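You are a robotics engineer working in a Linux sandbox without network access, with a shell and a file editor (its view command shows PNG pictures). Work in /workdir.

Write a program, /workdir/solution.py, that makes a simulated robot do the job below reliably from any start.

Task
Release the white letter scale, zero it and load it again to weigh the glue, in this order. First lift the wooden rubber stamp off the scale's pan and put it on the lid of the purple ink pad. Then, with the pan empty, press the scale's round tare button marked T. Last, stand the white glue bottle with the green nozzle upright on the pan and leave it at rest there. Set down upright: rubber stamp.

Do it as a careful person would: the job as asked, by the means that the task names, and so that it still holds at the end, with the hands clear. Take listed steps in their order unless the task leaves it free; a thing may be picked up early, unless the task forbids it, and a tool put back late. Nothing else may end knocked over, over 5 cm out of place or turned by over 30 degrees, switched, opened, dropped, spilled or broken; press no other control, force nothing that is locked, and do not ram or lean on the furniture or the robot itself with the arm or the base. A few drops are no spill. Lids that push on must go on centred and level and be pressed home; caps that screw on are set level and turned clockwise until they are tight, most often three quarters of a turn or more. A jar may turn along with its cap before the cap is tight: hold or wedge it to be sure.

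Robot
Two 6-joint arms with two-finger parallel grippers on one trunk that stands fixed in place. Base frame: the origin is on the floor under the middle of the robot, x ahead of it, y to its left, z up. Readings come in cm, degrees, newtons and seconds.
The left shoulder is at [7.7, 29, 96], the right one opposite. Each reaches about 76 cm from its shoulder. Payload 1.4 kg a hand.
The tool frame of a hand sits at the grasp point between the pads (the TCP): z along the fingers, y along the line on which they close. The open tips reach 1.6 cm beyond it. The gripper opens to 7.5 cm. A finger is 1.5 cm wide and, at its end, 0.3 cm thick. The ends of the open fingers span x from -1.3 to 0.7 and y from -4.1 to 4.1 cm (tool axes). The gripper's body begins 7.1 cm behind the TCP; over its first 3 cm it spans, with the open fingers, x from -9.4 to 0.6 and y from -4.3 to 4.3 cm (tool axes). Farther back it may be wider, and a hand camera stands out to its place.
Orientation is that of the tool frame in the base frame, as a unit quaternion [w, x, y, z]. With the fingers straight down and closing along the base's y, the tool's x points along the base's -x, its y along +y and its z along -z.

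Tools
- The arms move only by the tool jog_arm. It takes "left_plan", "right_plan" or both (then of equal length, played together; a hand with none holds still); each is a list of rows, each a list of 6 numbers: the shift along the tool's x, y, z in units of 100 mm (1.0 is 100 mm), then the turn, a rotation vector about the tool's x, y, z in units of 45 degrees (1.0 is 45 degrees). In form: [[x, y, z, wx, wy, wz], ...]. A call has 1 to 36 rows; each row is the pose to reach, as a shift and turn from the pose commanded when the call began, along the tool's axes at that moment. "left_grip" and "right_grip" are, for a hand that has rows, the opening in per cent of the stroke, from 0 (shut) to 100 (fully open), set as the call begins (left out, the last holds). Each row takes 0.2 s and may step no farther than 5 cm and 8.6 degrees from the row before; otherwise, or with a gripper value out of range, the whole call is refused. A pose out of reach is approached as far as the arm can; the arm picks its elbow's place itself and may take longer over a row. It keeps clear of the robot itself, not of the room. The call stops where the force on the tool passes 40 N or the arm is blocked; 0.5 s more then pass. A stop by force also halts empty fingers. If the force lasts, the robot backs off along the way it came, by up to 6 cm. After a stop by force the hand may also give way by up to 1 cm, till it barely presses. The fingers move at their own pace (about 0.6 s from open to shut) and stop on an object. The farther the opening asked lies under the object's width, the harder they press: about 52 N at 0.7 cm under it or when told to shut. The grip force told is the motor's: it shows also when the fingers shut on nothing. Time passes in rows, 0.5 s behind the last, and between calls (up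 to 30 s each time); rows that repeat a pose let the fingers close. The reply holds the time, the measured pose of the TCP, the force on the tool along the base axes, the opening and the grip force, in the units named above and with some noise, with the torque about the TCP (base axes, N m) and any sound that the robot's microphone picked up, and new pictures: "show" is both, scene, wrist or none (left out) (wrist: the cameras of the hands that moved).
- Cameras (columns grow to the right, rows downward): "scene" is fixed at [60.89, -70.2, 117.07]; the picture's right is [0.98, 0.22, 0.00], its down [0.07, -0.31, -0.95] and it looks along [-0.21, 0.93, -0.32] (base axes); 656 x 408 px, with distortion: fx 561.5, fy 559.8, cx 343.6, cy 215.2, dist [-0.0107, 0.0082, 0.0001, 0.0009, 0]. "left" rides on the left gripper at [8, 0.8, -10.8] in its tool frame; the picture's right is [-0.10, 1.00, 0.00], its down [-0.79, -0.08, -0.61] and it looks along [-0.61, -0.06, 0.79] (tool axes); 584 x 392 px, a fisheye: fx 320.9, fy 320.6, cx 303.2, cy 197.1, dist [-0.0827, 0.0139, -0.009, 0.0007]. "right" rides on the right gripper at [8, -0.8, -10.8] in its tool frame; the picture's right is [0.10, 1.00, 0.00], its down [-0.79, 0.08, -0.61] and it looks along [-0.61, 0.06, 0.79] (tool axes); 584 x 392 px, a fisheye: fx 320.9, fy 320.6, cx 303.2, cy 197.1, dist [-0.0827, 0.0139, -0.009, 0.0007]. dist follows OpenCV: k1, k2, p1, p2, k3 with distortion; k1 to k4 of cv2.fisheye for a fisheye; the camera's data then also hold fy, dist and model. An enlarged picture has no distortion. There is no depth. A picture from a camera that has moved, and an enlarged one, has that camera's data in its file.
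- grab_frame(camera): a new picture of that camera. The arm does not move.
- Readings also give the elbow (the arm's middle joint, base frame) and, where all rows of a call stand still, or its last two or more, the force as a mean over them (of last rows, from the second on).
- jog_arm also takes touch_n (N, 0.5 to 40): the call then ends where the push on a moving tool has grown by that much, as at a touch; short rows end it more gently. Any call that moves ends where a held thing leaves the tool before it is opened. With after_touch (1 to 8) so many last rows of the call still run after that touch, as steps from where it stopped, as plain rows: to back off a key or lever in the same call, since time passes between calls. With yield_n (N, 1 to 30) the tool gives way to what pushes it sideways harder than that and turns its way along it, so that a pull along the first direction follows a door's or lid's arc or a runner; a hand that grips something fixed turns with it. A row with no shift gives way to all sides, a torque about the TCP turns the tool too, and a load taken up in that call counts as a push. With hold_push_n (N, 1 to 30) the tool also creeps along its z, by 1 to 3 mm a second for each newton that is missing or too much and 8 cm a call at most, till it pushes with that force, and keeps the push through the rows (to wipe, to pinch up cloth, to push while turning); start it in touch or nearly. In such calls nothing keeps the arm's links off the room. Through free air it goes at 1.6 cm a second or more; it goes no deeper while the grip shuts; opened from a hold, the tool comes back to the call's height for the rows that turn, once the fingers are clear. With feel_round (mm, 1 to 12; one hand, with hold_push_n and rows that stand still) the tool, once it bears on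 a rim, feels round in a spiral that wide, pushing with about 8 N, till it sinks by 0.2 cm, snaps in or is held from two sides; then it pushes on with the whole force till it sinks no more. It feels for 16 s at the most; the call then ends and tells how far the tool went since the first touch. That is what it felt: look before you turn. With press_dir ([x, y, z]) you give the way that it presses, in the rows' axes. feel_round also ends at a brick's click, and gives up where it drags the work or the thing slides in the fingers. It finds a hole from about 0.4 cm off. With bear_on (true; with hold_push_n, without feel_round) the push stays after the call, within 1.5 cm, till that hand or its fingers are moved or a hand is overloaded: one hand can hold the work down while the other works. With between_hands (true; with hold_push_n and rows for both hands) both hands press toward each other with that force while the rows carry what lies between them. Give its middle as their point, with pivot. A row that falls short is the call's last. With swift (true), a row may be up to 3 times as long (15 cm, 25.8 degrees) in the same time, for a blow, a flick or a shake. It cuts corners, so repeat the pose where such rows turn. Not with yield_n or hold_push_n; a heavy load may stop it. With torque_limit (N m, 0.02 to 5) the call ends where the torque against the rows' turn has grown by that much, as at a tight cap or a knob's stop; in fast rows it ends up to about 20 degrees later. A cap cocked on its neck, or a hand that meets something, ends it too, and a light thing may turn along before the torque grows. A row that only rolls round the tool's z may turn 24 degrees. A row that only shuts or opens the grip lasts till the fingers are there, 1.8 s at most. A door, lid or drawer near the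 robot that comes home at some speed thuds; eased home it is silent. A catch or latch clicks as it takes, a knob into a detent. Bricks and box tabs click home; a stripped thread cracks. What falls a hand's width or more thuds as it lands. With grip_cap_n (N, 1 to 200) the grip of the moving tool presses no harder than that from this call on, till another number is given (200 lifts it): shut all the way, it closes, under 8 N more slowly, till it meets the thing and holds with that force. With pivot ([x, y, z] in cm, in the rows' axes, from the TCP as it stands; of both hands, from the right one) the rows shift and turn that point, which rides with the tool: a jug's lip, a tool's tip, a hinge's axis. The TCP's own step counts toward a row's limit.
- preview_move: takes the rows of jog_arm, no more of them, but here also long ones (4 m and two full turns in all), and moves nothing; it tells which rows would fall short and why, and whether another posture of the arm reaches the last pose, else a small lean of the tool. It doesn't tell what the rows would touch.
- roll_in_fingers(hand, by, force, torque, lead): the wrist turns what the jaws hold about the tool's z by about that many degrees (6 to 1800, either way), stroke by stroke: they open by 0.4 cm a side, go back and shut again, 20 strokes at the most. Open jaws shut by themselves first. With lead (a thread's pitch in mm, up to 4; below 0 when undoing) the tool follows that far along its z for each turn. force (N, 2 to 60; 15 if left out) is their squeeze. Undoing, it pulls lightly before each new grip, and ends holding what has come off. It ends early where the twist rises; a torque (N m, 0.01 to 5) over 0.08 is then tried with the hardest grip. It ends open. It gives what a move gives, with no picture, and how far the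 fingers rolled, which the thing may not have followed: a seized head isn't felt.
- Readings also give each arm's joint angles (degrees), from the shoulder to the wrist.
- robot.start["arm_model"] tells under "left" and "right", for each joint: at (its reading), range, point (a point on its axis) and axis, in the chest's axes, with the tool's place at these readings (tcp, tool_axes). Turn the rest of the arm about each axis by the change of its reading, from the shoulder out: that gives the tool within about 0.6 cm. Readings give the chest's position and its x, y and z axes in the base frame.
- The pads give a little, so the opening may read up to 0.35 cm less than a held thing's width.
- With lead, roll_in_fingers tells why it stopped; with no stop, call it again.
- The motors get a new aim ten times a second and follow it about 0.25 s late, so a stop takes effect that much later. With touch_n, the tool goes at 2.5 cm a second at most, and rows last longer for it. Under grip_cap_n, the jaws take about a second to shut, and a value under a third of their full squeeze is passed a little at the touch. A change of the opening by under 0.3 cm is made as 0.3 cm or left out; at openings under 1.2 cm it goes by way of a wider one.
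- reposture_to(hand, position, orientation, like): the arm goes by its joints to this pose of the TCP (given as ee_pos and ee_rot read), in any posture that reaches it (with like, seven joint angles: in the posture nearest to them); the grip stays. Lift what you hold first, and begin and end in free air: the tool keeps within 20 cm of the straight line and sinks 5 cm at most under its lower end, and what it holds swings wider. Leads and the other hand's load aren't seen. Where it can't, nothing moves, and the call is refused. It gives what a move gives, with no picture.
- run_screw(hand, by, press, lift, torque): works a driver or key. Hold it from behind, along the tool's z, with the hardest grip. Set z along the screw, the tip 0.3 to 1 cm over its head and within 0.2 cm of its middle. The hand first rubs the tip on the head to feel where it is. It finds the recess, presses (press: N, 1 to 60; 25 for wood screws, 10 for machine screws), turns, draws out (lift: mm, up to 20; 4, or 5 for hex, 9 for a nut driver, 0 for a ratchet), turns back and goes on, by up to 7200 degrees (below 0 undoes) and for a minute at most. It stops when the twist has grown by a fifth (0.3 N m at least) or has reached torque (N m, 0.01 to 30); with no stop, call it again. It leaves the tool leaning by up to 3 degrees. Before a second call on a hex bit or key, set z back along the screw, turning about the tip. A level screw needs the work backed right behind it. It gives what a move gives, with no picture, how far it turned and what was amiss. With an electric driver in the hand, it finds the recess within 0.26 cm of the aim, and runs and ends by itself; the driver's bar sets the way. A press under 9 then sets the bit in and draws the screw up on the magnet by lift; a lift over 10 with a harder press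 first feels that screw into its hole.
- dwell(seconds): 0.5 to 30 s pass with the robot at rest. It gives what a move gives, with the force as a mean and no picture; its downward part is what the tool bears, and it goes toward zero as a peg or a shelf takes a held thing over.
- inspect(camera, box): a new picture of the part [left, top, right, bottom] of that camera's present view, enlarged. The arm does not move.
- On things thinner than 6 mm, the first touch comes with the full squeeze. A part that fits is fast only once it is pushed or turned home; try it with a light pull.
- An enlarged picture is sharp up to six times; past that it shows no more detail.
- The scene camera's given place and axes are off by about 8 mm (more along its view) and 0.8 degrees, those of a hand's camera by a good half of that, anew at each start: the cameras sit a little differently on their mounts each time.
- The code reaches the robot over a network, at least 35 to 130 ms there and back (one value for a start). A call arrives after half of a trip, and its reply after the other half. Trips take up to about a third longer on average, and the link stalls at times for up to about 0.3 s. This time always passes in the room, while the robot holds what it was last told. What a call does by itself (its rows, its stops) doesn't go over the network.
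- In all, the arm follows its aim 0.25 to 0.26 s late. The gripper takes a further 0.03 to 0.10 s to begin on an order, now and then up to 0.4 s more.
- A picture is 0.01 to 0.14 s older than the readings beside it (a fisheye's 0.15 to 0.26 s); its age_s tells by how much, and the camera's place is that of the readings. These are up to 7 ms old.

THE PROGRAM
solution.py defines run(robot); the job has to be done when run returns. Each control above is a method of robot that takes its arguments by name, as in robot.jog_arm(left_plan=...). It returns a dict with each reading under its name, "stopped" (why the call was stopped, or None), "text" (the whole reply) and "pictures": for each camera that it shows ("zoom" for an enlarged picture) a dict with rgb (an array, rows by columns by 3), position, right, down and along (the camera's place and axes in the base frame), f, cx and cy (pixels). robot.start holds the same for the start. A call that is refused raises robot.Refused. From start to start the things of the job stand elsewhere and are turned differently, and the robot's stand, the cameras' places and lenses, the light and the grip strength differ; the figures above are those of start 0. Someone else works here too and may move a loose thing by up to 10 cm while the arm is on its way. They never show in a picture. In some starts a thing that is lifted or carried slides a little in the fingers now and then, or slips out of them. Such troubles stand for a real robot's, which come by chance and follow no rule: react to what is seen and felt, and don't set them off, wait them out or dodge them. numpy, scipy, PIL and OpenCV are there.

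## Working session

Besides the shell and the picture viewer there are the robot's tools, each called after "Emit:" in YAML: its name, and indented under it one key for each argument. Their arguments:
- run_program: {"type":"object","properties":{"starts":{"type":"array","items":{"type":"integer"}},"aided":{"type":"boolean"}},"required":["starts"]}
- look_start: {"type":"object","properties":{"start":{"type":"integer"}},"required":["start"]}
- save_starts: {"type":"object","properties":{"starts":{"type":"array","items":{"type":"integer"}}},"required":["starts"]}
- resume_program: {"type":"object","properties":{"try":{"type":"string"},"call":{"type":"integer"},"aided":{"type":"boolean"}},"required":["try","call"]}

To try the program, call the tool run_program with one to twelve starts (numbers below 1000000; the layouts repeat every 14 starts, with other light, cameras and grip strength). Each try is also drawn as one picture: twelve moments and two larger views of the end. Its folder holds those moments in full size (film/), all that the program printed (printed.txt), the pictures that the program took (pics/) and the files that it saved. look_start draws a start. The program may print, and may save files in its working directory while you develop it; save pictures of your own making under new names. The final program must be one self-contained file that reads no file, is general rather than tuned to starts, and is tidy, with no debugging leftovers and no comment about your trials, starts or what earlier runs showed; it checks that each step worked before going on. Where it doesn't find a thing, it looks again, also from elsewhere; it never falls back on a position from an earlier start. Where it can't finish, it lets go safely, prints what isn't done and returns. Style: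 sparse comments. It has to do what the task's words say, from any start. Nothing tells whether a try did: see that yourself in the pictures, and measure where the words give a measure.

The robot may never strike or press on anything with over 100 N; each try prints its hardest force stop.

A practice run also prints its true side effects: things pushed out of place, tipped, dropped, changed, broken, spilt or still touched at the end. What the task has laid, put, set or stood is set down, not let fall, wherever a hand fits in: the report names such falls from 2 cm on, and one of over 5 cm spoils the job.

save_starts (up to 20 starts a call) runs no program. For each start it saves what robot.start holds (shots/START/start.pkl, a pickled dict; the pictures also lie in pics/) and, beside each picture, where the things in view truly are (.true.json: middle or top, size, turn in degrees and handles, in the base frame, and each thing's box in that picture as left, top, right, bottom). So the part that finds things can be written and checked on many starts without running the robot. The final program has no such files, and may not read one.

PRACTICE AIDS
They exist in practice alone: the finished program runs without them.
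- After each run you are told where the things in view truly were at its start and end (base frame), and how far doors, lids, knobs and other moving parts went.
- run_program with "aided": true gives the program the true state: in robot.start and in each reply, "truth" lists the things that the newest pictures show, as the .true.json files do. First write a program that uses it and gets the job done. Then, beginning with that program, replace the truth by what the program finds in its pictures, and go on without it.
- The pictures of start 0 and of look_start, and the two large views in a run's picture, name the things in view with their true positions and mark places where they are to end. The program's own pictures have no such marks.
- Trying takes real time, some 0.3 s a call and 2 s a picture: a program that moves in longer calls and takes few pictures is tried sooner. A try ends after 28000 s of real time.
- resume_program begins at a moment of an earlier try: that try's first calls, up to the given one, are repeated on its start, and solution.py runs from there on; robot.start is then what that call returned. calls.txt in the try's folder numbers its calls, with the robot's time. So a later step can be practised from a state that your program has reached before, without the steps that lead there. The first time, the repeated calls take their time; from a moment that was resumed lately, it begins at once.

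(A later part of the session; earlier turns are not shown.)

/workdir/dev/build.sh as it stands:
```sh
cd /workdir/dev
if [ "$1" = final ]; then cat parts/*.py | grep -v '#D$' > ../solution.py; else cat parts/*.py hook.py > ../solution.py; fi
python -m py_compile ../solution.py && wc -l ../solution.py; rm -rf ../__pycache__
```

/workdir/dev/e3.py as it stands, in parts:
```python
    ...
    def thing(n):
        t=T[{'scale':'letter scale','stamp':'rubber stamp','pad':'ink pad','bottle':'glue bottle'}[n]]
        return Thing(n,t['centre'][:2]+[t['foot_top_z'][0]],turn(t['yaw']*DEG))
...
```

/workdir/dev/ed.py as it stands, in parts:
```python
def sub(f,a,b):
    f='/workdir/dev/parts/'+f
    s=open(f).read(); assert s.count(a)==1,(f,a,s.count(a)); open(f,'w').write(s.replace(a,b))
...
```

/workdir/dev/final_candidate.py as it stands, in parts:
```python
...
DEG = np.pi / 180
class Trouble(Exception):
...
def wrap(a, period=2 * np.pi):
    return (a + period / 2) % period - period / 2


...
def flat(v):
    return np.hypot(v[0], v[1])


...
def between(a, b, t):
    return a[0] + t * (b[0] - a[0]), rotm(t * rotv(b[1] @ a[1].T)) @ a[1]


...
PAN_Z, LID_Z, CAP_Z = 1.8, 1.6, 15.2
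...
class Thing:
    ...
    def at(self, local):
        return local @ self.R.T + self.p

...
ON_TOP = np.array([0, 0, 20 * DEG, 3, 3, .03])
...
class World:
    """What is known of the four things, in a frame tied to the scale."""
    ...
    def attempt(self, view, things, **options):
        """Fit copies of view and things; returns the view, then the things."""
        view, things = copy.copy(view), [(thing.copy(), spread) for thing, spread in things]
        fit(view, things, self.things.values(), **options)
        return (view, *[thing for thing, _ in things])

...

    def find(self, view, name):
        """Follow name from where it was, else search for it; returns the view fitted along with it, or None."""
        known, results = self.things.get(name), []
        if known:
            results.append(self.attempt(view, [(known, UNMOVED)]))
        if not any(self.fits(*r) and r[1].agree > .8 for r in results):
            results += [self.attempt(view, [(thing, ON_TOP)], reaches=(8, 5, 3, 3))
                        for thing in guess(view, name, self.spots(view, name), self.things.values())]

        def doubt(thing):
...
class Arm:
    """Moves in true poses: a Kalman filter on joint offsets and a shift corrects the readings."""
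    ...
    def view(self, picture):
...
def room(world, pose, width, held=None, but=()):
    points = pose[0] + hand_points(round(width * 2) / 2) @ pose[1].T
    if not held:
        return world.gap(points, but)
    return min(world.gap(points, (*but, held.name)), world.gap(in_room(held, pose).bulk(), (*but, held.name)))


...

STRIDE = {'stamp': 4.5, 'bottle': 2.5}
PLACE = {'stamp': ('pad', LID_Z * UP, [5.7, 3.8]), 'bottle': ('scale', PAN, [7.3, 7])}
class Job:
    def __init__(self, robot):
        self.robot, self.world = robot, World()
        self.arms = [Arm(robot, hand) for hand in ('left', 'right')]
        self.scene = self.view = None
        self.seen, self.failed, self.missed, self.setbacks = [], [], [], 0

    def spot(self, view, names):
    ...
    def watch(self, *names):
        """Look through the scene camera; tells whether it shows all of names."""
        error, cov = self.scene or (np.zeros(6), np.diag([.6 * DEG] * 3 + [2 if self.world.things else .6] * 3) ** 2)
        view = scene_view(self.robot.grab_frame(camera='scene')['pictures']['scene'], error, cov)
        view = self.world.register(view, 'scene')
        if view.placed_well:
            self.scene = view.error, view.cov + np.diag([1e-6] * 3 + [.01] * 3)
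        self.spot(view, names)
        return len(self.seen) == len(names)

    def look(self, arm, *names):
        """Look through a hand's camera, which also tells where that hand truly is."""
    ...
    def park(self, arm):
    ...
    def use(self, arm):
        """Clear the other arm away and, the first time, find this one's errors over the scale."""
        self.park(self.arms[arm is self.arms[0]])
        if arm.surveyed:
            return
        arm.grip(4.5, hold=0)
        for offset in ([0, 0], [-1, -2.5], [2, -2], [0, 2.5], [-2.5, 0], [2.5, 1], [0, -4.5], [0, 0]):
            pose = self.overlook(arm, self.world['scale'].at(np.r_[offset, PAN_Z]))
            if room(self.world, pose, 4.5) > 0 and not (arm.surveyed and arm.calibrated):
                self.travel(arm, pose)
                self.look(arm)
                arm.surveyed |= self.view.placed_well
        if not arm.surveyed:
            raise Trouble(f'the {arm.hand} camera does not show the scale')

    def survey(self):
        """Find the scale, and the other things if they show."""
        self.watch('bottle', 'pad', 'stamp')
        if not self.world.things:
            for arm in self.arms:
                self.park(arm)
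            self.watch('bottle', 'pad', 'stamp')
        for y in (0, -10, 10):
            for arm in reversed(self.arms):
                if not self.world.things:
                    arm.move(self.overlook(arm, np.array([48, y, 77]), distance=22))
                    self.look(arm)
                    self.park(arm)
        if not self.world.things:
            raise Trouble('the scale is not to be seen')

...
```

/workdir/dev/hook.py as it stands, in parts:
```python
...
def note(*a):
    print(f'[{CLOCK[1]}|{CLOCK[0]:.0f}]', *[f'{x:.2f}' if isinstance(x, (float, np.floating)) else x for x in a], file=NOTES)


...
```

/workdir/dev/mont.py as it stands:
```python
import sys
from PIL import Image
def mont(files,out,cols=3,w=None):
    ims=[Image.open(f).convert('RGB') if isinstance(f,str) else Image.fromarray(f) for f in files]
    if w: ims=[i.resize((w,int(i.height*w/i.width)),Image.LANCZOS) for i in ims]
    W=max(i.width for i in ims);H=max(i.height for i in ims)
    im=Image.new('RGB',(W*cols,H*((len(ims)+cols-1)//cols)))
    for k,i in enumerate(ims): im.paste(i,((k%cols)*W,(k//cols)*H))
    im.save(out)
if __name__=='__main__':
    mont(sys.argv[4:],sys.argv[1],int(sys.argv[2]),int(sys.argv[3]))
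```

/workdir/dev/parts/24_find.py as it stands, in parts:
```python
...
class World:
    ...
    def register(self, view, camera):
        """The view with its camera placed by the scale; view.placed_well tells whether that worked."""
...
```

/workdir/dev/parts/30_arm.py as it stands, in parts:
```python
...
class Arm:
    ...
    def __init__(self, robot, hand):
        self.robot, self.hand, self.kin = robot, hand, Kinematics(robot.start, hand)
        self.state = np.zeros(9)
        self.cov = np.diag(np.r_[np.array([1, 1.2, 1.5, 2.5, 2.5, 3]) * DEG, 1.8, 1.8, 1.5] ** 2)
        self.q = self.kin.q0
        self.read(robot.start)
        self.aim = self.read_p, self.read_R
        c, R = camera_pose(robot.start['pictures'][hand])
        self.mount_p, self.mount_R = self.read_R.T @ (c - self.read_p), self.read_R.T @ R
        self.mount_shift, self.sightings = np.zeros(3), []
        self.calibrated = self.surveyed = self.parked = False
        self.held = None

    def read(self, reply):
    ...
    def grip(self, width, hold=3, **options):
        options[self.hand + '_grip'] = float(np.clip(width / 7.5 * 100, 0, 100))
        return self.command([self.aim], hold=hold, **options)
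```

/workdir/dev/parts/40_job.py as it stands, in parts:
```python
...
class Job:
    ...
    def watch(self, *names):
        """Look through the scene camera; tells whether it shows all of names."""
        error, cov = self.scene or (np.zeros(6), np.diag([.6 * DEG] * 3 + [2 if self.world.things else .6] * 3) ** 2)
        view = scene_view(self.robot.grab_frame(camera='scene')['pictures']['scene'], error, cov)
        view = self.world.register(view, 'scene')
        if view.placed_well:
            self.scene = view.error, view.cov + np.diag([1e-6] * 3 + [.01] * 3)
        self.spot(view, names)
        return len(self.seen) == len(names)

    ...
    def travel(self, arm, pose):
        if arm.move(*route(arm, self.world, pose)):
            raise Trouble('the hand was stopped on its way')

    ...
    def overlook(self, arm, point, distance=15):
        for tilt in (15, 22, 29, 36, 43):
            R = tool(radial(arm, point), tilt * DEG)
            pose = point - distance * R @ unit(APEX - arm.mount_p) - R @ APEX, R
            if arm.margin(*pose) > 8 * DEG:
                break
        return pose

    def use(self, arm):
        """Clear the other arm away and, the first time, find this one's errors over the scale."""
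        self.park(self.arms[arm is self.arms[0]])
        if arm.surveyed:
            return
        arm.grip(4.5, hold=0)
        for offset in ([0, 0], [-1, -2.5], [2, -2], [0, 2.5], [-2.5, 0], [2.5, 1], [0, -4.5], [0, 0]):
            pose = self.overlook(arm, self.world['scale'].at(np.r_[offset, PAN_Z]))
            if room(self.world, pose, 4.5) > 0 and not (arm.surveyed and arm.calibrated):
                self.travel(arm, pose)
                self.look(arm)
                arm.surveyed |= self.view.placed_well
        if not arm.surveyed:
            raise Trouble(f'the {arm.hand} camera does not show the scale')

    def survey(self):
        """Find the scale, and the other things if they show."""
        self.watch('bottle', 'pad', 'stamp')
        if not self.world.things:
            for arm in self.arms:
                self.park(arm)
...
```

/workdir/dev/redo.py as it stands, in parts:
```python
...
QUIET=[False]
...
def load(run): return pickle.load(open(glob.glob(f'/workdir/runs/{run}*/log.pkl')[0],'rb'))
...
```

Emit:
save_starts:
  starts: [380,381,382,383,384,385,386,387,388,389,390,391,392,393,394,395,396,397,398,399]

```text
shots/380: start.pkl, pics/000_scene.true.json, pics/000_right.true.json, pics/000_left.true.json
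shots/381: start.pkl, pics/000_scene.true.json, pics/000_right.true.json, pics/000_left.true.json
shots/382: start.pkl, pics/000_scene.true.json, pics/000_right.true.json, pics/000_left.true.json
shots/383: start.pkl, pics/000_scene.true.json, pics/000_right.true.json, pics/000_left.true.json
shots/384: start.pkl, pics/000_scene.true.json, pics/000_right.true.json, pics/000_left.true.json
shots/385: start.pkl, pics/000_scene.true.json, pics/000_right.true.json, pics/000_left.true.json
shots/386: start.pkl, pics/000_scene.true.json, pics/000_right.true.json, pics/000_left.true.json
shots/387: start.pkl, pics/000_scene.true.json, pics/000_right.true.json, pics/000_left.true.json
shots/388: start.pkl, pics/000_scene.true.json, pics/000_right.true.json, pics/000_left.true.json
shots/389: start.pkl, pics/000_scene.true.json, pics/000_right.true.json, pics/000_left.true.json
shots/390: start.pkl, pics/000_scene.true.json, pics/000_right.true.json, pics/000_left.true.json
shots/391: start.pkl, pics/000_scene.true.json, pics/000_right.true.json, pics/000_left.true.json
shots/392: start.pkl, pics/000_scene.true.json, pics/000_right.true.json, pics/000_left.true.json
shots/393: start.pkl, pics/000_scene.true.json, pics/000_right.true.json, pics/000_left.true.json
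shots/394: start.pkl, pics/000_scene.true.json, pics/000_right.true.json, pics/000_left.true.json
shots/395: start.pkl, pics/000_scene.true.json, pics/000_right.true.json, pics/000_left.true.json
shots/396: start.pkl, pics/000_scene.true.json, pics/000_right.true.json, pics/000_left.true.json
shots/397: start.pkl, pics/000_scene.true.json, pics/000_right.true.json, pics/000_left.true.json
shots/398: start.pkl, pics/000_scene.true.json, pics/000_right.true.json, pics/000_left.true.json
shots/399: start.pkl, pics/000_scene.true.json, pics/000_right.true.json, pics/000_left.true.json
```

```bash
cd /workdir/dev
nproc; cat > s2.py <<'E'
from redo import *
import os
from multiprocessing import Pool
QUIET[0]=True
def truths(n):
    T={}
    for f in glob.glob(f'/workdir/shots/{n}/pics/*.true.json'):
        d=json.load(open(f)); d=d['things'] if isinstance(d,dict) else d
        for t in d: T[t['name']]=t
    return T
def one(n):
    start=pickle.load(open(f'/workdir/shots/{n}/start.pkl','rb'))
    class R:
        Refused=Exception
        def __init__(s): s.start=start
        def grab_frame(s,camera): return {'pictures':start['pictures']}
    job=Job(R());job.watch('bottle','pad','stamp');T=truths(n);W=job.world
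    c=np.array(start['pictures']['scene']['position'])
    if not W.things: return n,None,c
    ts=np.array(T['letter scale']['middle'])-[0,0,.9];s=W['scale']
    rel={}
    for k,name in (('bottle','glue bottle'),('pad','ink pad'),('stamp','rubber stamp')):
        rel[k]=None if k not in W.things else (flat((W[k].p-s.p)-(np.array(T[name]['middle'])-ts)) if name in T else -1)
    return n,(s.p-ts,wrap(s.yaw+45*DEG)/DEG,s.agree,s.parts,rel,np.linalg.norm(c-ts),np.degrees(np.arcsin((c-ts)[2]/np.linalg.norm(c-ts)))),c
if __name__=='__main__':
    ns=sorted(int(x) for x in os.listdir('/workdir/shots') if x.isdigit())
    out=Pool(os.cpu_count()).map(one,ns);pickle.dump(out,open('s2.pkl','wb'))
    E=[]
    for n,r,c in out:
        if r is None: print(n,'NO SCALE',c);continue
        e,y,a,parts,rel,d,el=r;E.append(np.linalg.norm(e))
        if np.linalg.norm(e)>3.5 or abs(y)>3 or any(v is None or v>3 for v in rel.values()):
            print(n,e.round(1),f'y{y:.0f} a{a:.2f}',parts,{k[0]:(v if v is None else round(float(v),1)) for k,v in rel.items()},f'd{d:.0f} el{el:.0f}')
    print(len(out),np.percentile(E,[50,90,99]))
E
OMP_NUM_THREADS=1 python s2.py
```

```text
2multiprocessing.pool.RemoteTraceback: 
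"""
Traceback (most recent call last):
  File "/workdir/dev/s2.py", line 20, in one
    ts=np.array(T['letter scale']['middle'])-[0,0,.9];s=W['scale']
                ~~~~~~~~~~~~~~~~~^^^^^^^^^^
KeyError: 'middle'
"""

The above exception was the direct cause of the following exception:

Traceback (most recent call last):
  File "/workdir/dev/s2.py", line 27, in <module>
    out=Pool(os.cpu_count()).map(one,ns);pickle.dump(out,open('s2.pkl','wb'))
KeyError: 'middle'
```

```bash
cd /workdir/dev; python - <<'E'
import json
d=json.load(open('/workdir/shots/5112/pics/000_scene.true.json'));d=d['things'] if isinstance(d,dict) else d
print([t for t in d if t['name']=='letter scale'])
E
```

```text
[{'name': 'letter scale', 'centre': [51.6, -4.9, 76.9], 'size': [17.0, 22.0, 1.8], 'yaw': -45.0, 'tilt': 0, 'foot_top_z': [76.0, 77.8], 'box': [275, 256, 376, 290]}]
```

```bash
cd /workdir/dev; sed -i "s/\['middle'\]/['centre']/g" s2.py; time OMP_NUM_THREADS=1 python s2.py
```

```text
6 [ 3.1 -1.9  1. ] y0 a0.87 [0.91 0.75 0.69] {'b': 0.2, 'p': 1.5, 's': 0.6} d90 el22
11 [-0.2 -3.8 -2. ] y-0 a0.91 [0.92 0.86 0.94] {'b': 1.9, 'p': None, 's': 0.2} d88 el25
18 [0.4 0.6 0.8] y-1 a0.88 [0.88 0.82 1.  ] {'b': 0.3, 'p': None, 's': 0.1} d86 el32
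212 [-0.9 -3.6  0.3] y-1 a0.87 [0.89 0.86 0.69] {'b': 0.9, 'p': 1.3, 's': 0.6} d84 el22
226 [ 1.9 -0.6 -0.2] y-0 a0.92 [0.93 0.82 1.  ] {'b': 0.1, 'p': None, 's': 0.3} d112 el30
231 [1.3 1.2 0.2] y-0 a0.74 [0.69 0.86 1.  ] {'b': 0.4, 'p': 0.1, 's': None} d81 el36
307 [ 1.5 -0.1  0.1] y1 a0.83 [0.82 0.79 1.  ] {'b': 0.2, 'p': 0.2, 's': None} d82 el35
330 [ 1.7 -3.2  0. ] y-0 a0.86 [0.88 0.82 0.75] {'b': 0.5, 'p': 1.4, 's': 0.8} d88 el22
335 [-0.2  0.2 -0.8] y0 a0.92 [0.91 1.   0.94] {'b': 0.9, 'p': None, 's': 0.6} d116 el19
351 [ 0.3 -0.4  1.4] y-0 a0.90 [0.92 0.93 0.69] {'b': None, 'p': 0.5, 's': 0.7} d119 el25
392 [-1.1 -4.4 -2.1] y-0 a0.84 [0.83 0.89 0.88] {'b': 3.8, 'p': 1.5, 's': 0.6} d81 el22
5112 [  9.3 -10.1  -6.7] y-0 a0.86 [0.84 0.86 1.  ] {'b': None, 'p': None, 's': 5.1} d121 el21
162 [1.45 2.33 4.58]
real	2m7.949s
user	4m2.086s
sys	0m2.218s
```

```bash
cd /workdir/dev; cp -r parts parts_023
python - <<'E'
from ed import sub, between
sub('parts/24_find.py', '''    def find(self, view, name):
''', '''    def level_out(self, view, cov):
        """Refit the table's height from the sizes of all that stands on it; only the scale is kept."""
        things = [(thing, ON_TOP * [1, 1, 1, 3, 3, 0]) for thing in self.things.values() if thing.name != 'stamp']
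        view, scale, *_ = self.attempt(view, things, reaches=(8, 5, 3, 3, 2, 2),
                                       prior=(np.zeros(6), cov + np.diag([0, 0, 0, 0, 0, 25])))
        scale.p[2] -= view.error[5]
        self.things, self.table = {'scale': scale}, scale.p[2]

    def find(self, view, name):
''')
sub('parts/40_job.py', '''STRIDE = {''', '''SCENE_COV = np.diag([.6 * DEG] * 3 + [.6] * 3) ** 2
STRIDE = {''')
sub('parts/40_job.py', '''        self.robot, self.world = robot, World()
        self.arms = [Arm(robot, hand) for hand in ('left', 'right')]
        self.scene = self.view = None
        self.seen, self.failed, self.missed, self.setbacks = [], [], [], 0
''', '''        self.robot, self.arms = robot, [Arm(robot, hand) for hand in ('left', 'right')]
        self.seen, self.failed, self.missed, self.setbacks, self.confirmed = [], [], [], 0, False
        self.forget()

    def forget(self):
        self.world, self.scene, self.view = World(), None, None
''')
sub('parts/40_job.py', '''        error, cov = self.scene or (np.zeros(6), np.diag([.6 * DEG] * 3 + [2 if self.world.things else .6] * 3) ** 2)
''', '''        error, cov = self.scene or (np.zeros(6), SCENE_COV + np.diag([0, 0, 0, 4, 4, 4]) * bool(self.world.things))
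''')
sub('parts/40_job.py', '''        self.spot(view, names)
        return len(self.seen) == len(names)

    def look''', '''        self.view = self.spot(view, names)
        return len(self.seen) == len(names)

    def look''')
sub('parts/40_job.py', '''        if not arm.surveyed:
            raise Trouble(f'the {arm.hand} camera does not show the scale')
''', '''        self.confirmed |= arm.surveyed
        if not self.confirmed:
            self.forget()
        if not arm.surveyed:
            raise Trouble(f'the {arm.hand} camera does not show the scale')

    def glance(self):
        """Find the things through the scene camera. The scale's place counts only if the pad or the bottle fits it."""
        self.watch('bottle', 'pad', 'stamp')
        if self.world.things:
            self.world.level_out(self.view, SCENE_COV)
            self.scene = self.view.error * [1, 1, 1, 1, 1, 0], SCENE_COV
            self.watch('bottle', 'pad', 'stamp')
        if not {'bottle', 'pad'} & set(self.seen):
            self.forget()
''')
between('parts/40_job.py', '''        """Find the scale, and the other things if they show."""
''', '''        for y in (0, -10, 10):
''', '''        """Find the scale, and the other things if they show; after a setback, by the hands' cameras."""
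        if not self.setbacks:
            self.glance()
        if not self.world.things:
            for arm in self.arms:
                self.park(arm)
            if self.setbacks % 3 == 0:
                self.glance()
''')
E
sed -n '/def survey/,/def locate/p' parts/40_job.py; cat ed.py
```

```text
    def survey(self):
        """Find the scale, and the other things if they show."""
        self.watch('bottle', 'pad', 'stamp')
        if not self.world.things:
            for arm in self.arms:
                self.park(arm)
            self.watch('bottle', 'pad', 'stamp')
        for y in (0, -10, 10):
            for arm in reversed(self.arms):
                if not self.world.things:
                    arm.move(self.overlook(arm, np.array([48, y, 77]), distance=22))
                    self.look(arm)
                    self.park(arm)
        if not self.world.things:
            raise Trouble('the scale is not to be seen')

    def locate(self, name):
def sub(f,a,b):
    f='/workdir/dev/parts/'+f
    s=open(f).read(); assert s.count(a)==1,(f,a,s.count(a)); open(f,'w').write(s.replace(a,b))
def between(f,a,b,new):
    f='/workdir/dev/parts/'+f
    s=open(f).read(); assert s.count(a)==1,(f,a,s.count(a)); i=s.index(a); j=s.index(b,i+len(a)) if b else len(s)
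    open(f,'w').write(s[:i]+new+s[j:])Traceback (most recent call last):
  File "<stdin>", line 2, in <module>
  File "/workdir/dev/ed.py", line 3, in sub
    s=open(f).read(); assert s.count(a)==1,(f,a,s.count(a)); open(f,'w').write(s.replace(a,b))
      ~~~~^^^
FileNotFoundError: [Errno 2] No such file or directory: '/workdir/dev/parts/parts/24_find.py'
```

```bash
cd /workdir/dev; python - <<'E'
from ed import sub, between
sub('24_find.py', '''    def find(self, view, name):
''', '''    def level_out(self, view, cov):
        """Refit the table's height from the sizes of what stands on it; only the scale is kept."""
        things = [(thing, ON_TOP * [1, 1, 1, 3, 3, 0]) for thing in self.things.values() if thing.name != 'stamp']
        view, scale, *_ = self.attempt(view, things, reaches=(8, 5, 3, 3, 2, 2),
                                       prior=(np.zeros(6), cov + np.diag([0, 0, 0, 0, 0, 25])))
        scale.p[2] -= view.error[5]
        self.things, self.table = {'scale': scale}, scale.p[2]
        return np.r_[view.error[:5], 0]

    def find(self, view, name):
''')
J='40_job.py'
sub(J, '''STRIDE = {''', '''SCENE_COV = np.diag([.6 * DEG] * 3 + [.6] * 3) ** 2
STRIDE = {''')
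sub(J, '''        self.robot, self.world = robot, World()
        self.arms = [Arm(robot, hand) for hand in ('left', 'right')]
        self.scene = self.view = None
        self.seen, self.failed, self.missed, self.setbacks = [], [], [], 0
''', '''        self.robot, self.arms = robot, [Arm(robot, hand) for hand in ('left', 'right')]
        self.seen, self.failed, self.missed, self.setbacks, self.confirmed = [], [], [], 0, False
        self.forget()

    def forget(self):
        self.world, self.scene, self.view = World(), None, None
''')
sub(J, '''        error, cov = self.scene or (np.zeros(6), np.diag([.6 * DEG] * 3 + [2 if self.world.things else .6] * 3) ** 2)
''', '''        error, cov = self.scene or (np.zeros(6), SCENE_COV + np.diag([0, 0, 0, 4, 4, 4]) * bool(self.world.things))
''')
sub(J, '''        self.spot(view, names)
        return len(self.seen) == len(names)

    def look''', '''        self.view = self.spot(view, names)
        return len(self.seen) == len(names)

    def look''')
sub(J, '''        if not arm.surveyed:
            raise Trouble(f'the {arm.hand} camera does not show the scale')
''', '''        self.confirmed |= arm.surveyed
        if not self.confirmed:
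            self.forget()
        if not arm.surveyed:
            raise Trouble(f'the {arm.hand} camera does not show the scale')

    def glance(self):
        """Find the things through the scene camera. The scale's place counts only if the pad or the bottle fits it."""
        self.watch('bottle', 'pad', 'stamp')
        if self.world.things:
            self.scene = self.world.level_out(self.view, SCENE_COV), SCENE_COV
            self.watch('bottle', 'pad', 'stamp')
        if not {'bottle', 'pad'} & set(self.seen):
            self.forget()
''')
between(J, '''        """Find the scale, and the other things if they show."""
''', '''        for y in (0, -10, 10):
''', '''        """Find the scale, and the other things if they show; after a setback, mostly by the hands' cameras."""
        if not self.setbacks:
            self.glance()
        if not self.world.things:
            for arm in self.arms:
                self.park(arm)
            if self.setbacks % 3 == 0:
                self.glance()
''')
E
cp s2.pkl s2_old.pkl; sed -i "s/job.watch('bottle','pad','stamp');T/job.glance();T/" s2.py; time OMP_NUM_THREADS=1 python s2.py
```

```text
6 [ 3.1 -1.9  1. ] y0 a0.91 [0.88 0.71 0.56] {'b': 0.2, 'p': 1.4, 's': 0.7} d90 el22
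18 [0.3 0.6 0.6] y-1 a0.95 [0.79 0.86 1.  ] {'b': 0.3, 'p': None, 's': 0.1} d86 el32
226 [ 1.7 -0.6 -0.4] y-0 a0.97 [0.81 0.82 1.  ] {'b': 0.2, 'p': None, 's': 0.3} d112 el30
231 [1.4 1.3 0.4] y-0 a0.97 [0.62 0.89 0.81] {'b': 0.4, 'p': 0.1, 's': None} d81 el36
307 [ 1.7 -0.1  0.2] y1 a0.99 [0.74 0.43 1.  ] {'b': 0.2, 'p': 0.2, 's': None} d82 el35
335 [ 0.   0.4 -0.9] y0 a0.99 [0.86 1.   0.94] {'b': 1.2, 'p': None, 's': 0.5} d116 el19
351 [ 0.1 -0.5  1.6] y-0 a0.96 [0.8  0.93 0.69] {'b': None, 'p': 0.6, 's': 0.8} d119 el25
5112 [ 4.8 -4.4 -1.9] y-0 a0.81 [0.74 0.79 1.  ] {'b': 4.2, 'p': 2.1, 's': 0.9} d121 el21
162 [1.34 2.15 3.51]
real	3m30.316s
user	6m36.884s
sys	0m4.406s
```

```bash
cd /workdir/dev; python - <<'E'
from ed import sub
sub('40_job.py','''        self.watch('bottle', 'pad', 'stamp')
        if self.world.things:
            self.scene = self.world.level_out(self.view, SCENE_COV), SCENE_COV
            self.watch('bottle', 'pad', 'stamp')
        if not {'bottle', 'pad'} & set(self.seen):
            self.forget()
''','''        self.watch('bottle', 'pad', 'stamp')
        for _ in range(4 if self.world.things else 0):
            table = self.world.table
            self.scene = self.world.level_out(self.view, SCENE_COV), SCENE_COV
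            self.watch('bottle', 'pad', 'stamp')
            if abs(self.world.table - table) < .7 and {'bottle', 'pad'} & set(self.seen):
                return
        self.forget()
''')
E
time OMP_NUM_THREADS=1 python s2.py
```

```text
6 [ 3.1 -1.9  1. ] y0 a0.91 [0.88 0.71 0.56] {'b': 0.2, 'p': 1.4, 's': 0.7} d90 el22
18 [0.3 0.6 0.6] y-1 a0.95 [0.79 0.86 1.  ] {'b': 0.3, 'p': None, 's': 0.1} d86 el32
226 [ 1.7 -0.6 -0.4] y-0 a0.97 [0.81 0.82 1.  ] {'b': 0.2, 'p': None, 's': 0.3} d112 el30
231 [1.4 1.3 0.4] y-0 a0.97 [0.62 0.89 0.81] {'b': 0.4, 'p': 0.1, 's': None} d81 el36
307 [ 1.7 -0.1  0.2] y1 a0.99 [0.74 0.43 1.  ] {'b': 0.2, 'p': 0.2, 's': None} d82 el35
335 [ 0.   0.4 -0.9] y0 a0.99 [0.86 1.   0.94] {'b': 1.2, 'p': None, 's': 0.5} d116 el19
351 [ 0.1 -0.5  1.6] y-0 a0.96 [0.8  0.93 0.69] {'b': None, 'p': 0.6, 's': 0.8} d119 el25
162 [1.34 2.15 3.2 ]
real	3m48.277s
user	7m15.340s
sys	0m4.860s
```

```bash
cd /workdir/dev
cp hook_plain.py hook_wrong.py; cat >> hook_wrong.py <<'E'


_glance = Job.glance
def _wrong(job):
    _glance(job)
    if not job.setbacks and job.world.things:
        d = np.array([-3, -9, -5.0]) if job.world['scale'].p[1] > -3 else np.array([4, -8, 6.0])
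        for t in job.world.things.values(): t.p = t.p + d
        job.world.table += d[2]
        job.scene = job.scene[0] + np.r_[0, 0, 0, d], job.scene[1]
        note('FALSIFIED', d)
Job.glance = _wrong
E
cp hook_wrong.py hook.py; sh build.sh
```

```text
1521 ../solution.py
```

Emit:
run_program:
  starts: [5112,351,330]
  aided: true

```text
start 5112: the program ran to its end; ended at 162 s after 173 calls; force stops 0; side effects: none; picture: runs/030_start5112/film.png
truly, at the start (base frame, cm): rubber stamp middle [58.5, 1.9, 79.2], turned 134.0 degrees; ink pad middle [59.0, 16.4, 76.6], turned -61.0 degrees; letter scale tare button middle [49.4, -14.9, 77.9], slid to -0.0 (shut 0.0, open 0.2); glue bottle middle [70.7, -4.6, 84.2], turned 69.0 degrees; letter scale pan top [52.9, -3.7, 77.8], turned -45.0 degrees; letter scale middle [51.6, -4.9, 76.9], turned -45.0 degrees; left table drawer middle [29.5, 25.2, 66.4], slid to 0.0 (shut 0.0, open 31.0); ink pad lid middle [59.2, 16.4, 77.4], turned to -0.0 degrees (shut 0.0, open 125.0); long thin paper wedge middle [62.0, 29.5, 76.0], its own corners [[57.3, 28.0, 76.0], [57.9, 26.7, 76.0], [66.7, 31.5, 76.0], [66.3, 31.7, 76.0]], 100% lying open; long wide paper wedge middle [62.5, 30.9, 76.0], its own corners [[57.1, 30.0, 76.1], [57.2, 28.1, 76.0], [67.7, 32.6, 76.1], [57.1, 30.0, 76.1]], 100% lying open; glue nozzle middle [70.7, -4.6, 93.5], turned to 0.0 degrees (shut 0.0, open 180.0); letter middle [36.0, 50.2, 76.0], its own corners [[25.3, 45.5, 76.0], [33.3, 38.8, 76.0], [46.8, 54.9, 76.0], [38.8, 61.6, 76.0]], 100% lying open; paper strip middle [63.4, 32.9, 76.0], its own corners [[61.4, 30.9, 76.0], [61.4, 30.9, 76.0], [65.1, 34.6, 76.0], [63.4, 33.9, 76.0]], 100% lying open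; paper strip middle [61.5, 35.5, 76.0], its own corners [[58.9, 35.3, 76.0], [63.7, 34.3, 76.0], [64.1, 36.0, 76.0], [59.2, 36.5, 76.0]], 100% lying open
truly, at the end (base frame, cm): rubber stamp middle [59.2, 16.4, 78.9], turned 138.0 degrees; ink pad middle [59.0, 16.4, 76.6], turned -61.0 degrees; letter scale tare button middle [49.4, -14.9, 77.9], slid to -0.0 (shut 0.0, open 0.2); glue bottle middle [53.5, -2.9, 86.0], turned 61.0 degrees; letter scale pan top [52.9, -3.7, 77.8], turned -45.0 degrees; letter middle [36.0, 50.2, 76.0], its own corners [[25.3, 45.5, 76.0], [33.3, 38.8, 76.0], [46.8, 54.9, 76.0], [38.8, 61.6, 76.0]], 100% lying open; left table drawer middle [29.5, 25.2, 66.4], slid to 0.0 (shut 0.0, open 31.0); glue nozzle middle [53.5, -2.9, 95.3], turned to 0.0 degrees (shut 0.0, open 180.0); chrysanthemum spray middle [55.9, 38.3, 78.2], turned -45.0 degrees; long wide paper wedge middle [62.5, 30.9, 76.0], its own corners [[57.1, 30.0, 76.1], [57.2, 28.1, 76.0], [67.7, 32.6, 76.1], [57.1, 30.0, 76.1]], 100% lying open; long thin paper wedge middle [62.0, 29.5, 76.0], its own corners [[57.3, 28.0, 76.0], [57.9, 26.7, 76.0], [66.7, 31.5, 76.0], [66.3, 31.7, 76.0]], 100% lying open; ink pad lid middle [59.2, 16.4, 77.4], turned to -0.0 degrees (shut 0.0, open 125.0); letter scale middle [51.6, -4.9, 76.9], turned -45.0 degrees; paper strip middle [61.5, 35.5, 76.0], its own corners [[58.9, 35.3, 76.0], [63.7, 34.3, 76.0], [64.1, 36.0, 76.0], [59.2, 36.5, 76.0]], 100% lying open; paper scrap middle [62.7, 33.4, 76.0], its own corners [[61.9, 33.1, 76.0], [62.0, 31.9, 76.0], [63.4, 34.1, 76.0], [63.4, 34.2, 76.0]], 100% lying open; paper strip middle [63.4, 32.9, 76.0], its own corners [[61.4, 30.9, 76.0], [61.4, 30.9, 76.0], [65.1, 34.6, 76.0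], [63.4, 33.9, 76.0]], 100% lying open
truly, parts that move: letter scale tare button slides from 0 (shut) to 2 (open) mm: -0 at the start, -0 to 2 on the way, -0 at the end; left table drawer slides from 0 (shut) to 310 (open) mm: 0 at the start, 0 to 0 on the way, 0 at the end; ink pad lid turns from 0 (shut) to 125 (open) degrees: -0 at the start, -0 to -0 on the way, -0 at the end; glue nozzle turns from 0 (shut) to 180 (open) degrees: 0 at the start, 0 to 0 on the way, 0 at the end; right table drawer slides from 0 (shut) to 310 (open) mm: 0 at the start, 0 to 0 on the way, 0 at the end
Setback: the left camera does not show the scale.
Done.

start 351: the program ran to its end; ended at 331 s after 271 calls; force stops 0; side effects: glue bottle tipped; glue bottle on the floor; glue bottle was dropped, not set down; glue bottle was let fall 83 cm into its place; picture: runs/030_start351/film.png
truly, at the start (base frame, cm): rubber stamp middle [53.5, 12.3, 79.2], turned 50.0 degrees; ink pad middle [57.4, 22.5, 76.6], turned -36.0 degrees; letter scale tare button middle [49.4, -7.8, 77.9], slid to -0.0 (shut 0.0, open 0.2); glue bottle middle [72.1, -0.3, 84.2], turned 105.0 degrees; letter scale pan top [52.9, 3.4, 77.8], turned -45.0 degrees; ink pad lid middle [57.5, 22.6, 77.4], turned to -0.0 degrees (shut 0.0, open 125.0); letter scale middle [51.6, 2.1, 76.9], turned -45.0 degrees; left table drawer middle [29.4, 32.3, 66.4], slid to 0.0 (shut 0.0, open 31.0); long thin paper wedge middle [62.0, 36.5, 76.0], its own corners [[57.3, 35.1, 76.0], [57.9, 33.8, 76.0], [66.7, 38.5, 76.0], [66.3, 38.8, 76.0]], 100% lying open; long wide paper wedge middle [62.5, 37.9, 76.0], its own corners [[57.1, 37.1, 76.1], [57.2, 35.2, 76.0], [67.7, 39.7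, 76.1], [57.1, 37.1, 76.1]], 100% lying open; paper strip middle [63.4, 40.0, 76.0], its own corners [[61.4, 38.0, 76.0], [61.4, 38.0, 76.0], [65.1, 41.6, 76.0], [63.4, 40.9, 76.0]], 100% lying open; paper strip middle [61.5, 42.6, 76.0], its own corners [[58.9, 42.4, 76.0], [63.7, 41.4, 76.0], [64.1, 43.1, 76.0], [59.2, 43.6, 76.0]], 100% lying open; letter middle [36.0, 57.3, 76.0], its own corners [[25.3, 52.6, 76.0], [33.3, 45.9, 76.0], [46.8, 62.0, 76.0], [38.8, 68.7, 76.0]], 100% lying open; short paper wedge middle [66.2, 43.0, 76.0], its own corners [[64.0, 42.6, 76.0], [63.9, 41.0, 76.1], [68.5, 44.1, 76.1], [64.0, 42.6, 76.0]], 100% lying open; chrysanthemum spray middle [55.9, 45.4, 78.2], turned -45.0 degrees
truly, at the end (base frame, cm): rubber stamp middle [57.7, 22.5, 78.9], turned 51.0 degrees; ink pad middle [57.4, 22.5, 76.6], turned -36.0 degrees; letter scale tare button middle [49.4, -7.8, 77.9], slid to -0.0 (shut 0.0, open 0.2); glue bottle middle [18.7, -29.8, 1.8], turned 173.0 degrees; letter scale pan top [52.9, 3.4, 77.8], turned -45.0 degrees; left table drawer middle [29.4, 32.3, 66.4], slid to 0.0 (shut 0.0, open 31.0); letter middle [36.0, 57.3, 76.0], its own corners [[25.3, 52.6, 76.0], [33.3, 45.9, 76.0], [46.8, 62.0, 76.0], [38.8, 68.7, 76.0]], 100% lying open; ink pad lid middle [57.5, 22.6, 77.4], turned to -0.0 degrees (shut 0.0, open 125.0); long wide paper wedge middle [62.5, 37.9, 76.0], its own corners [[57.1, 37.1, 76.1], [57.2, 35.2, 76.0], [67.7, 39.7, 76.1], [57.1, 37.1, 76.1]], 100% lying open; long thin paper wedge middle [62.0, 36.5, 76.0], its own corners [[57.3, 35.1, 76.0], [57.9, 33.8, 76.0], [66.7, 38.5, 76.0], [66.3, 38.8, 76.0]], 100% lying open; paper strip middle [61.5, 42.6, 76.0], its own corners [[58.9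, 42.4, 76.0], [63.7, 41.4, 76.0], [64.1, 43.1, 76.0], [59.2, 43.6, 76.0]], 100% lying open; letter scale middle [51.6, 2.1, 76.9], turned -45.0 degrees
truly, parts that move: letter scale tare button slides from 0 (shut) to 2 (open) mm: -0 at the start, -0 to 2 on the way, -0 at the end; ink pad lid turns from 0 (shut) to 125 (open) degrees: -0 at the start, -0 to -0 on the way, -0 at the end; left table drawer slides from 0 (shut) to 310 (open) mm: 0 at the start, 0 to 0 on the way, 0 at the end; glue nozzle turns from 0 (shut) to 180 (open) degrees: 0 at the start, 0 to 0 on the way, 0 at the end; right table drawer slides from 0 (shut) to 310 (open) mm: 0 at the start, 0 to 0 on the way, 0 at the end
Setback: the stamp has moved.
Setback: the bottle is not where it was.
Setback: the stamp has moved.
Setback: the stamp is not where it was.
Setback: the stamp is not where it was.
Setback: the bottle is not to be seen.
Setback: the stamp has moved.
Setback: the bottle is not to be seen.
Setback: the stamp is not where it was.
Setback: the stamp is not on the lid yet.
Not done: leave both upright in their places.

start 330: the program ran to its end; ended at 165 s after 179 calls; force stops 0; side effects: none; picture: runs/030_start330/film.png
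truly, at the start (base frame, cm): rubber stamp middle [47.0, 7.5, 79.2], turned -151.0 degrees; ink pad middle [56.8, 18.6, 76.6], turned 158.0 degrees; letter scale tare button middle [45.9, -11.4, 77.9], slid to -0.0 (shut 0.0, open 0.2); glue bottle middle [66.6, 11.2, 84.2], turned -21.0 degrees; letter scale pan top [49.4, -0.1, 77.8], turned -45.0 degrees; letter scale middle [48.1, -1.4, 76.9], turned -45.0 degrees; ink pad lid middle [56.8, 18.5, 77.4], turned to -0.0 degrees (shut 0.0, open 125.0); glue nozzle middle [66.6, 11.2, 93.5], turned to 0.0 degrees (shut 0.0, open 180.0); left table drawer middle [25.9, 28.8, 66.4], slid to 0.0 (shut 0.0, open 31.0); long thin paper wedge middle [58.5, 33.0, 76.0], its own corners [[53.8, 31.5, 76.0], [54.4, 30.2, 76.0], [63.2, 35.0, 76.0], [62.7, 35.2, 76.0]], 100% lying open; long wide paper wedge middle [58.9, 34.4, 76.0], its own corners [[53.6, 33.5, 76.1], [53.7, 31.6, 76.0], [64.2, 36.2, 76.1], [53.6, 33.5, 76.1]], 100% lying open
truly, at the end (base frame, cm): rubber stamp middle [57.2, 18.7, 78.9], turned -132.0 degrees; ink pad middle [56.8, 18.6, 76.6], turned 158.0 degrees; letter scale tare button middle [45.9, -11.4, 77.9], slid to -0.0 (shut 0.0, open 0.2); glue bottle middle [50.2, -0.4, 86.0], turned -22.0 degrees; letter scale pan top [49.4, -0.1, 77.8], turned -45.0 degrees; letter middle [32.5, 53.7, 76.0], its own corners [[21.8, 49.1, 76.0], [29.8, 42.3, 76.0], [43.3, 58.4, 76.0], [35.3, 65.2, 76.0]], 100% lying open; left table drawer middle [25.9, 28.8, 66.4], slid to 0.0 (shut 0.0, open 31.0); glue nozzle middle [50.2, -0.4, 95.3], turned to 0.0 degrees (shut 0.0, open 180.0); long wide paper wedge middle [58.9, 34.4, 76.0], its own corners [[53.6, 33.5, 76.1], [53.7, 31.6, 76.0], [64.2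, 36.2, 76.1], [53.6, 33.5, 76.1]], 100% lying open; long thin paper wedge middle [58.5, 33.0, 76.0], its own corners [[53.8, 31.5, 76.0], [54.4, 30.2, 76.0], [63.2, 35.0, 76.0], [62.7, 35.2, 76.0]], 100% lying open; chrysanthemum spray middle [52.4, 41.8, 78.2], turned -45.0 degrees; paper strip middle [58.0, 39.0, 76.0], its own corners [[55.4, 38.8, 76.0], [60.2, 37.8, 76.0], [60.6, 39.5, 76.0], [55.7, 40.1, 76.0]], 100% lying open; ink pad lid middle [56.8, 18.5, 77.4], turned to -0.0 degrees (shut 0.0, open 125.0); paper strip middle [59.9, 36.5, 76.0], its own corners [[57.8, 34.4, 76.0], [57.8, 34.4, 76.0], [61.5, 38.1, 76.0], [59.9, 37.4, 76.0]], 100% lying open; chrysanthemum spray middle [55.8, 41.3, 78.0], turned -45.0 degrees; short paper wedge middle [62.7, 39.4, 76.0], its own corners [[60.5, 39.0, 76.0], [60.4, 37.4, 76.1], [65.0, 40.6, 76.1], [60.5, 39.0, 76.0]], 100% lying open
truly, parts that move: letter scale tare button slides from 0 (shut) to 2 (open) mm: -0 at the start, -0 to 2 on the way, -0 at the end; ink pad lid turns from 0 (shut) to 125 (open) degrees: -0 at the start, -0 to -0 on the way, -0 at the end; glue nozzle turns from 0 (shut) to 180 (open) degrees: 0 at the start, 0 to 0 on the way, 0 at the end; left table drawer slides from 0 (shut) to 310 (open) mm: 0 at the start, 0 to 0 on the way, 0 at the end; right table drawer slides from 0 (shut) to 310 (open) mm: 0 at the start, 0 to 0 on the way, 0 at the end
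Setback: the left camera does not show the scale.
Setback: the stamp has moved.
Done.
```

```bash
cd /workdir
grep -v -E "rubber|held|carry|down |press" runs/030_start351/notes.txt | cut -c1-170 | head -48; echo; grep -v -E "rubber|held|carry|down |press" runs/030_start330/notes.txt | cut -c1-170 | sed -n 12,34p
```

```text
[1|0] SCALE moved [51.92  1.67 77.34]
[1|0] look scene ok1 bottle=NONE pad=[57.3 22.4 77.3] y144 a0.95 s1.00 stamp=[53.2 12.4 79.1] y49 a0.90 s1.00
[2|0] look scene ok1 bottle=NONE pad=[56.9 22.3 77.7] y144 a0.94 s1.00 stamp=[53.  12.3 79.5] y47 a0.91 s1.00
[2|0] FALSIFIED [-3. -9. -5.]
[3|0] look scene ok1 bottle=NONE
[6|6] look scene ok1 bottle=NONE
[10|11] tips left [ 0.01  0.17 -0.44]
[10|11] SCALE moved [52.64  2.11 72.69] [3.97 9.49 0.  ]
[10|11] look left ok1 e3.4
[13|13] tips left [ 0.16  0.13 -0.8 ]
[13|13] look left ok1 e3.4
[15|15] look left ok1 bottle=[73.3  0.  72.7] y105 a0.94 s0.85 e3.8
[16|15] look left ok1 stamp=[54.4 12.3 74.5] y49 a0.90 s1.00 e3.8
[21|23] tips right [-0.37 -0.13  0.96]
[21|23] look right ok1 e3.0
[24|25] tips right [-0.34 -0.13  0.93]
[24|25] look right ok1 e3.1
[27|28] look right ok1 e2.9
[29|30] look right ok1 e3.0
[33|33] look right ok1 e3.0
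[37|37] HEARD click
[41|42] look right ok1 bottle=NONE e3.1
[42|42] SCALE moved [48.61 -7.31 72.69] [-4.03 -9.41  0.  ]
[42|42] look scene ok1 bottle=NONE
[44|46] look scene ok1 bottle=NONE
[48|51] look left ok0 bottle=[73.3 -0.1 72.7] y105 a1.00 s0.69 e3.7
[48|51] plan bottle 1.72 right 2.85 0.00 72.00
[52|60] look right ok0 bottle=[73.5  0.1 72.7] y106 a0.84 s0.91 e2.6
[56|64] look right ok0 bottle=[73.4 -0.  72.7] y104 a1.00 s0.36 e1.9
[59|67] look right ok0 bottle=[73.4 -0.  72.7] y105 a1.00 s0.41 e1.8
[61|69] look right ok0 bottle=[73.5 -0.  72.7] y106 a0.96 s0.44 e1.8
[63|72] closed 2.76 [-0.09  0.01  0.18] lag -0.68 [-5.4 -2.   0.2]
[65|73] look right ok0 e1.8
[67|75] look right ok0 e1.8
[69|77] look right ok0 e1.8
[71|78] look right ok0 e1.8
[73|80] look right ok0 e1.8
[75|81] look right ok0 e1.8
[77|83] look right ok0 e1.8
[79|85] look right ok0 e1.8
[81|86] look right ok0 e1.8
[83|88] look right ok0 e1.8
[85|90] look right ok0 e1.8
[87|92] look right ok0 e1.8
[89|93] look right ok0 e1.8
[91|95] look right ok0 e1.8
[92|95] look scene ok1
[99|100] HEARD click

[14|12] look left ok0 e0.0
[17|14] tips left None
[17|14] look left ok0 e0.0
[20|16] tips left None
[20|16] look left ok0 e0.0
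[23|18] tips left None
[23|18] look left ok0 e0.0
[26|19] tips left None
[26|19] look left ok0 e0.0
[29|21] tips left None
[29|21] look left ok0 e0.0
[29|21] TROUBLE the left camera does not show the scale
[33|28] tips right [-0.75  0.66 -1.17]
[33|28] SCALE moved [48.26 -1.9  76.3 ]
[33|28] look right ok1 e1.8
[35|31] look scene ok1 pad=[56.7 19.2 76.3] y158 a0.94 s1.00
[36|31] look scene ok1 bottle=[66.9 11.  76.3] y161 a0.97 s0.90
[37|31] look scene ok1 stamp=[46.8  7.9 78.1] y28 a0.99 s1.00
[37|31] plan stamp 1.46 left 5.20 -33.55 38.00
[41|37] tips left [-0.34  0.17  0.06]
[41|37] look left ok1 e4.1
[44|38] tips left [-0.3   0.16 -0.07]
[44|38] look left ok1 e4.0
```

```bash
cd /workdir; echo "scale moves after the first find:"; grep -H -E "SCALE moved.*\] \[" runs/*/notes.txt | cut -c1-120 | grep -v 030_start351 | head; python - <<'E'
import glob,re
for f in sorted(glob.glob('runs/02[01]_*/notes.txt')):
    L=open(f).read().split('\n');out=[];seq=[]
    for l in L:
        if 'closed' in l: seq=[]
        m=re.search(r'look (left|right) ok(\d)( pad=.)?',l)
        if m: seq.append(m[2]+({'N':'n','[':'p'}[m[3][-1]] if m[3] else ''))
        if ' down ' in l and seq: out.append(' '.join(seq[-4:])); seq=[]
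    print(f[5:19],out)
E
```

```text
scale moves after the first find:
020_start1000/ ['1p 1p 1p 0p', '0 0 0 0']
020_start34/no ['1p 1p 1p 1p', '0 0 0 0', '1p 1p 1p']
021_start2012/ ['1p 1p 1p 1p', '0 0 0 0']
021_start2013/ ['0p 1p 1p 1p', '0 0 0 0']
021_start2014/ ['1p 1p 1p 1p', '0 0 0 0']
021_start2015/ ['1p 1p 1p 1p', '0 0 0 0']
021_start2016/ ['1p 1p 1p 1p', '0 0 0 0']
021_start2017/ ['1p 1p 1p 1p', '0 0 0 0']
021_start2018/ ['1p 1p 1p 1p', '0 0 0 0']
021_start2019/ ['1p 1p 1p 0p', '0 0 0 0']
021_start2020/ ['1p 1p 1p 0n', '0 0 0 0']
021_start2021/ ['1p 1p 1p 1p', '0 0 0 0']
021_start2022/ ['1 1 1 1', '1p 1p 1p 1p', '0 0 0 0']
021_start2023/ ['1p 1p 1p 1p', '0 0 0 0']
```

```bash
cd /workdir/dev; python - <<'E'
from ed import sub, between
J='40_job.py'
sub('30_arm.py','''        self.state = np.zeros(9)
        self.cov = np.diag(np.r_[np.array([1, 1.2, 1.5, 2.5, 2.5, 3]) * DEG, 1.8, 1.8, 1.5] ** 2)
        self.q = self.kin.q0
''','''        self.forget()
        self.q = self.kin.q0
''')
sub('30_arm.py','''        self.calibrated = self.surveyed = self.parked = False
        self.held = None
''','''        self.calibrated = self.parked = False
        self.held = None

    def forget(self):
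        self.state, self.surveyed = np.zeros(9), False
        self.cov = np.diag(np.r_[np.array([1, 1.2, 1.5, 2.5, 2.5, 3]) * DEG, 1.8, 1.8, 1.5] ** 2)
''')
sub(J,'''        self.world, self.scene, self.view = World(), None, None
''','''        self.world, self.scene, self.view = World(), None, None
        for arm in self.arms:
            arm.forget()
''')
sub(J,'''        view = self.world.register(view, 'scene')
''','''        scale = self.world.things.get('scale')
        view = self.world.register(view, 'scene')
        for arm in self.arms:
            arm.surveyed &= self.world.things.get('scale') is scale
''')
between(J,'''        arm.grip(4.5, hold=0)
''','''    def glance''','''        arm.grip(4.5, hold=0)
        scale = self.world['scale']
        for offset in ([0, 0], [-1, -2.5], [2, -2], [0, 2.5], [-2.5, 0], [2.5, 1], [0, -4.5], [0, 0]):
            pose = self.overlook(arm, self.world['scale'].at(np.r_[offset, PAN_Z]))
            if room(self.world, pose, 4.5) > 0 and not (arm.surveyed and arm.calibrated):
                self.travel(arm, pose)
                self.look(arm)
                arm.surveyed |= self.view.placed_well
        self.confirmed |= arm.surveyed and self.world['scale'] is scale
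        if not self.confirmed:
            self.forget()
        if not arm.surveyed:
            raise Trouble(f'the {arm.hand} camera does not show the scale where it was expected')

''')
E
sh build.sh; grep -n "things\['scale'\] =" parts/*.py; grep -n -B3 -A8 "if not known or flat" parts/24_find.py | head -20
```

```text
1530 ../solution.py
parts/24_find.py:200:            self.things['scale'] = best[1]
195-        if not best:
196-            view.white, view.maps = self.white.get(camera, view.white), {}
197-            return view
198:        if not known or flat(best[1].p - known.p) > 1e-3:
199-            note('SCALE moved', best[1].p, *([best[1].p - known.p] if known else []))  #D
200-            self.things['scale'] = best[1]
201-            self.table = self.table if known else best[1].p[2]
202-            best[1].p[2] = self.table
203-            best = self.attempt(best[0], [(best[1], FIXED)], reaches=(3, 2), prior=(view.error, view.cov))
204-        view = best[0]
205-        take_white(view, self['scale'], self.things.values())
206-        self.white[camera], view.placed_well = view.white, True
```

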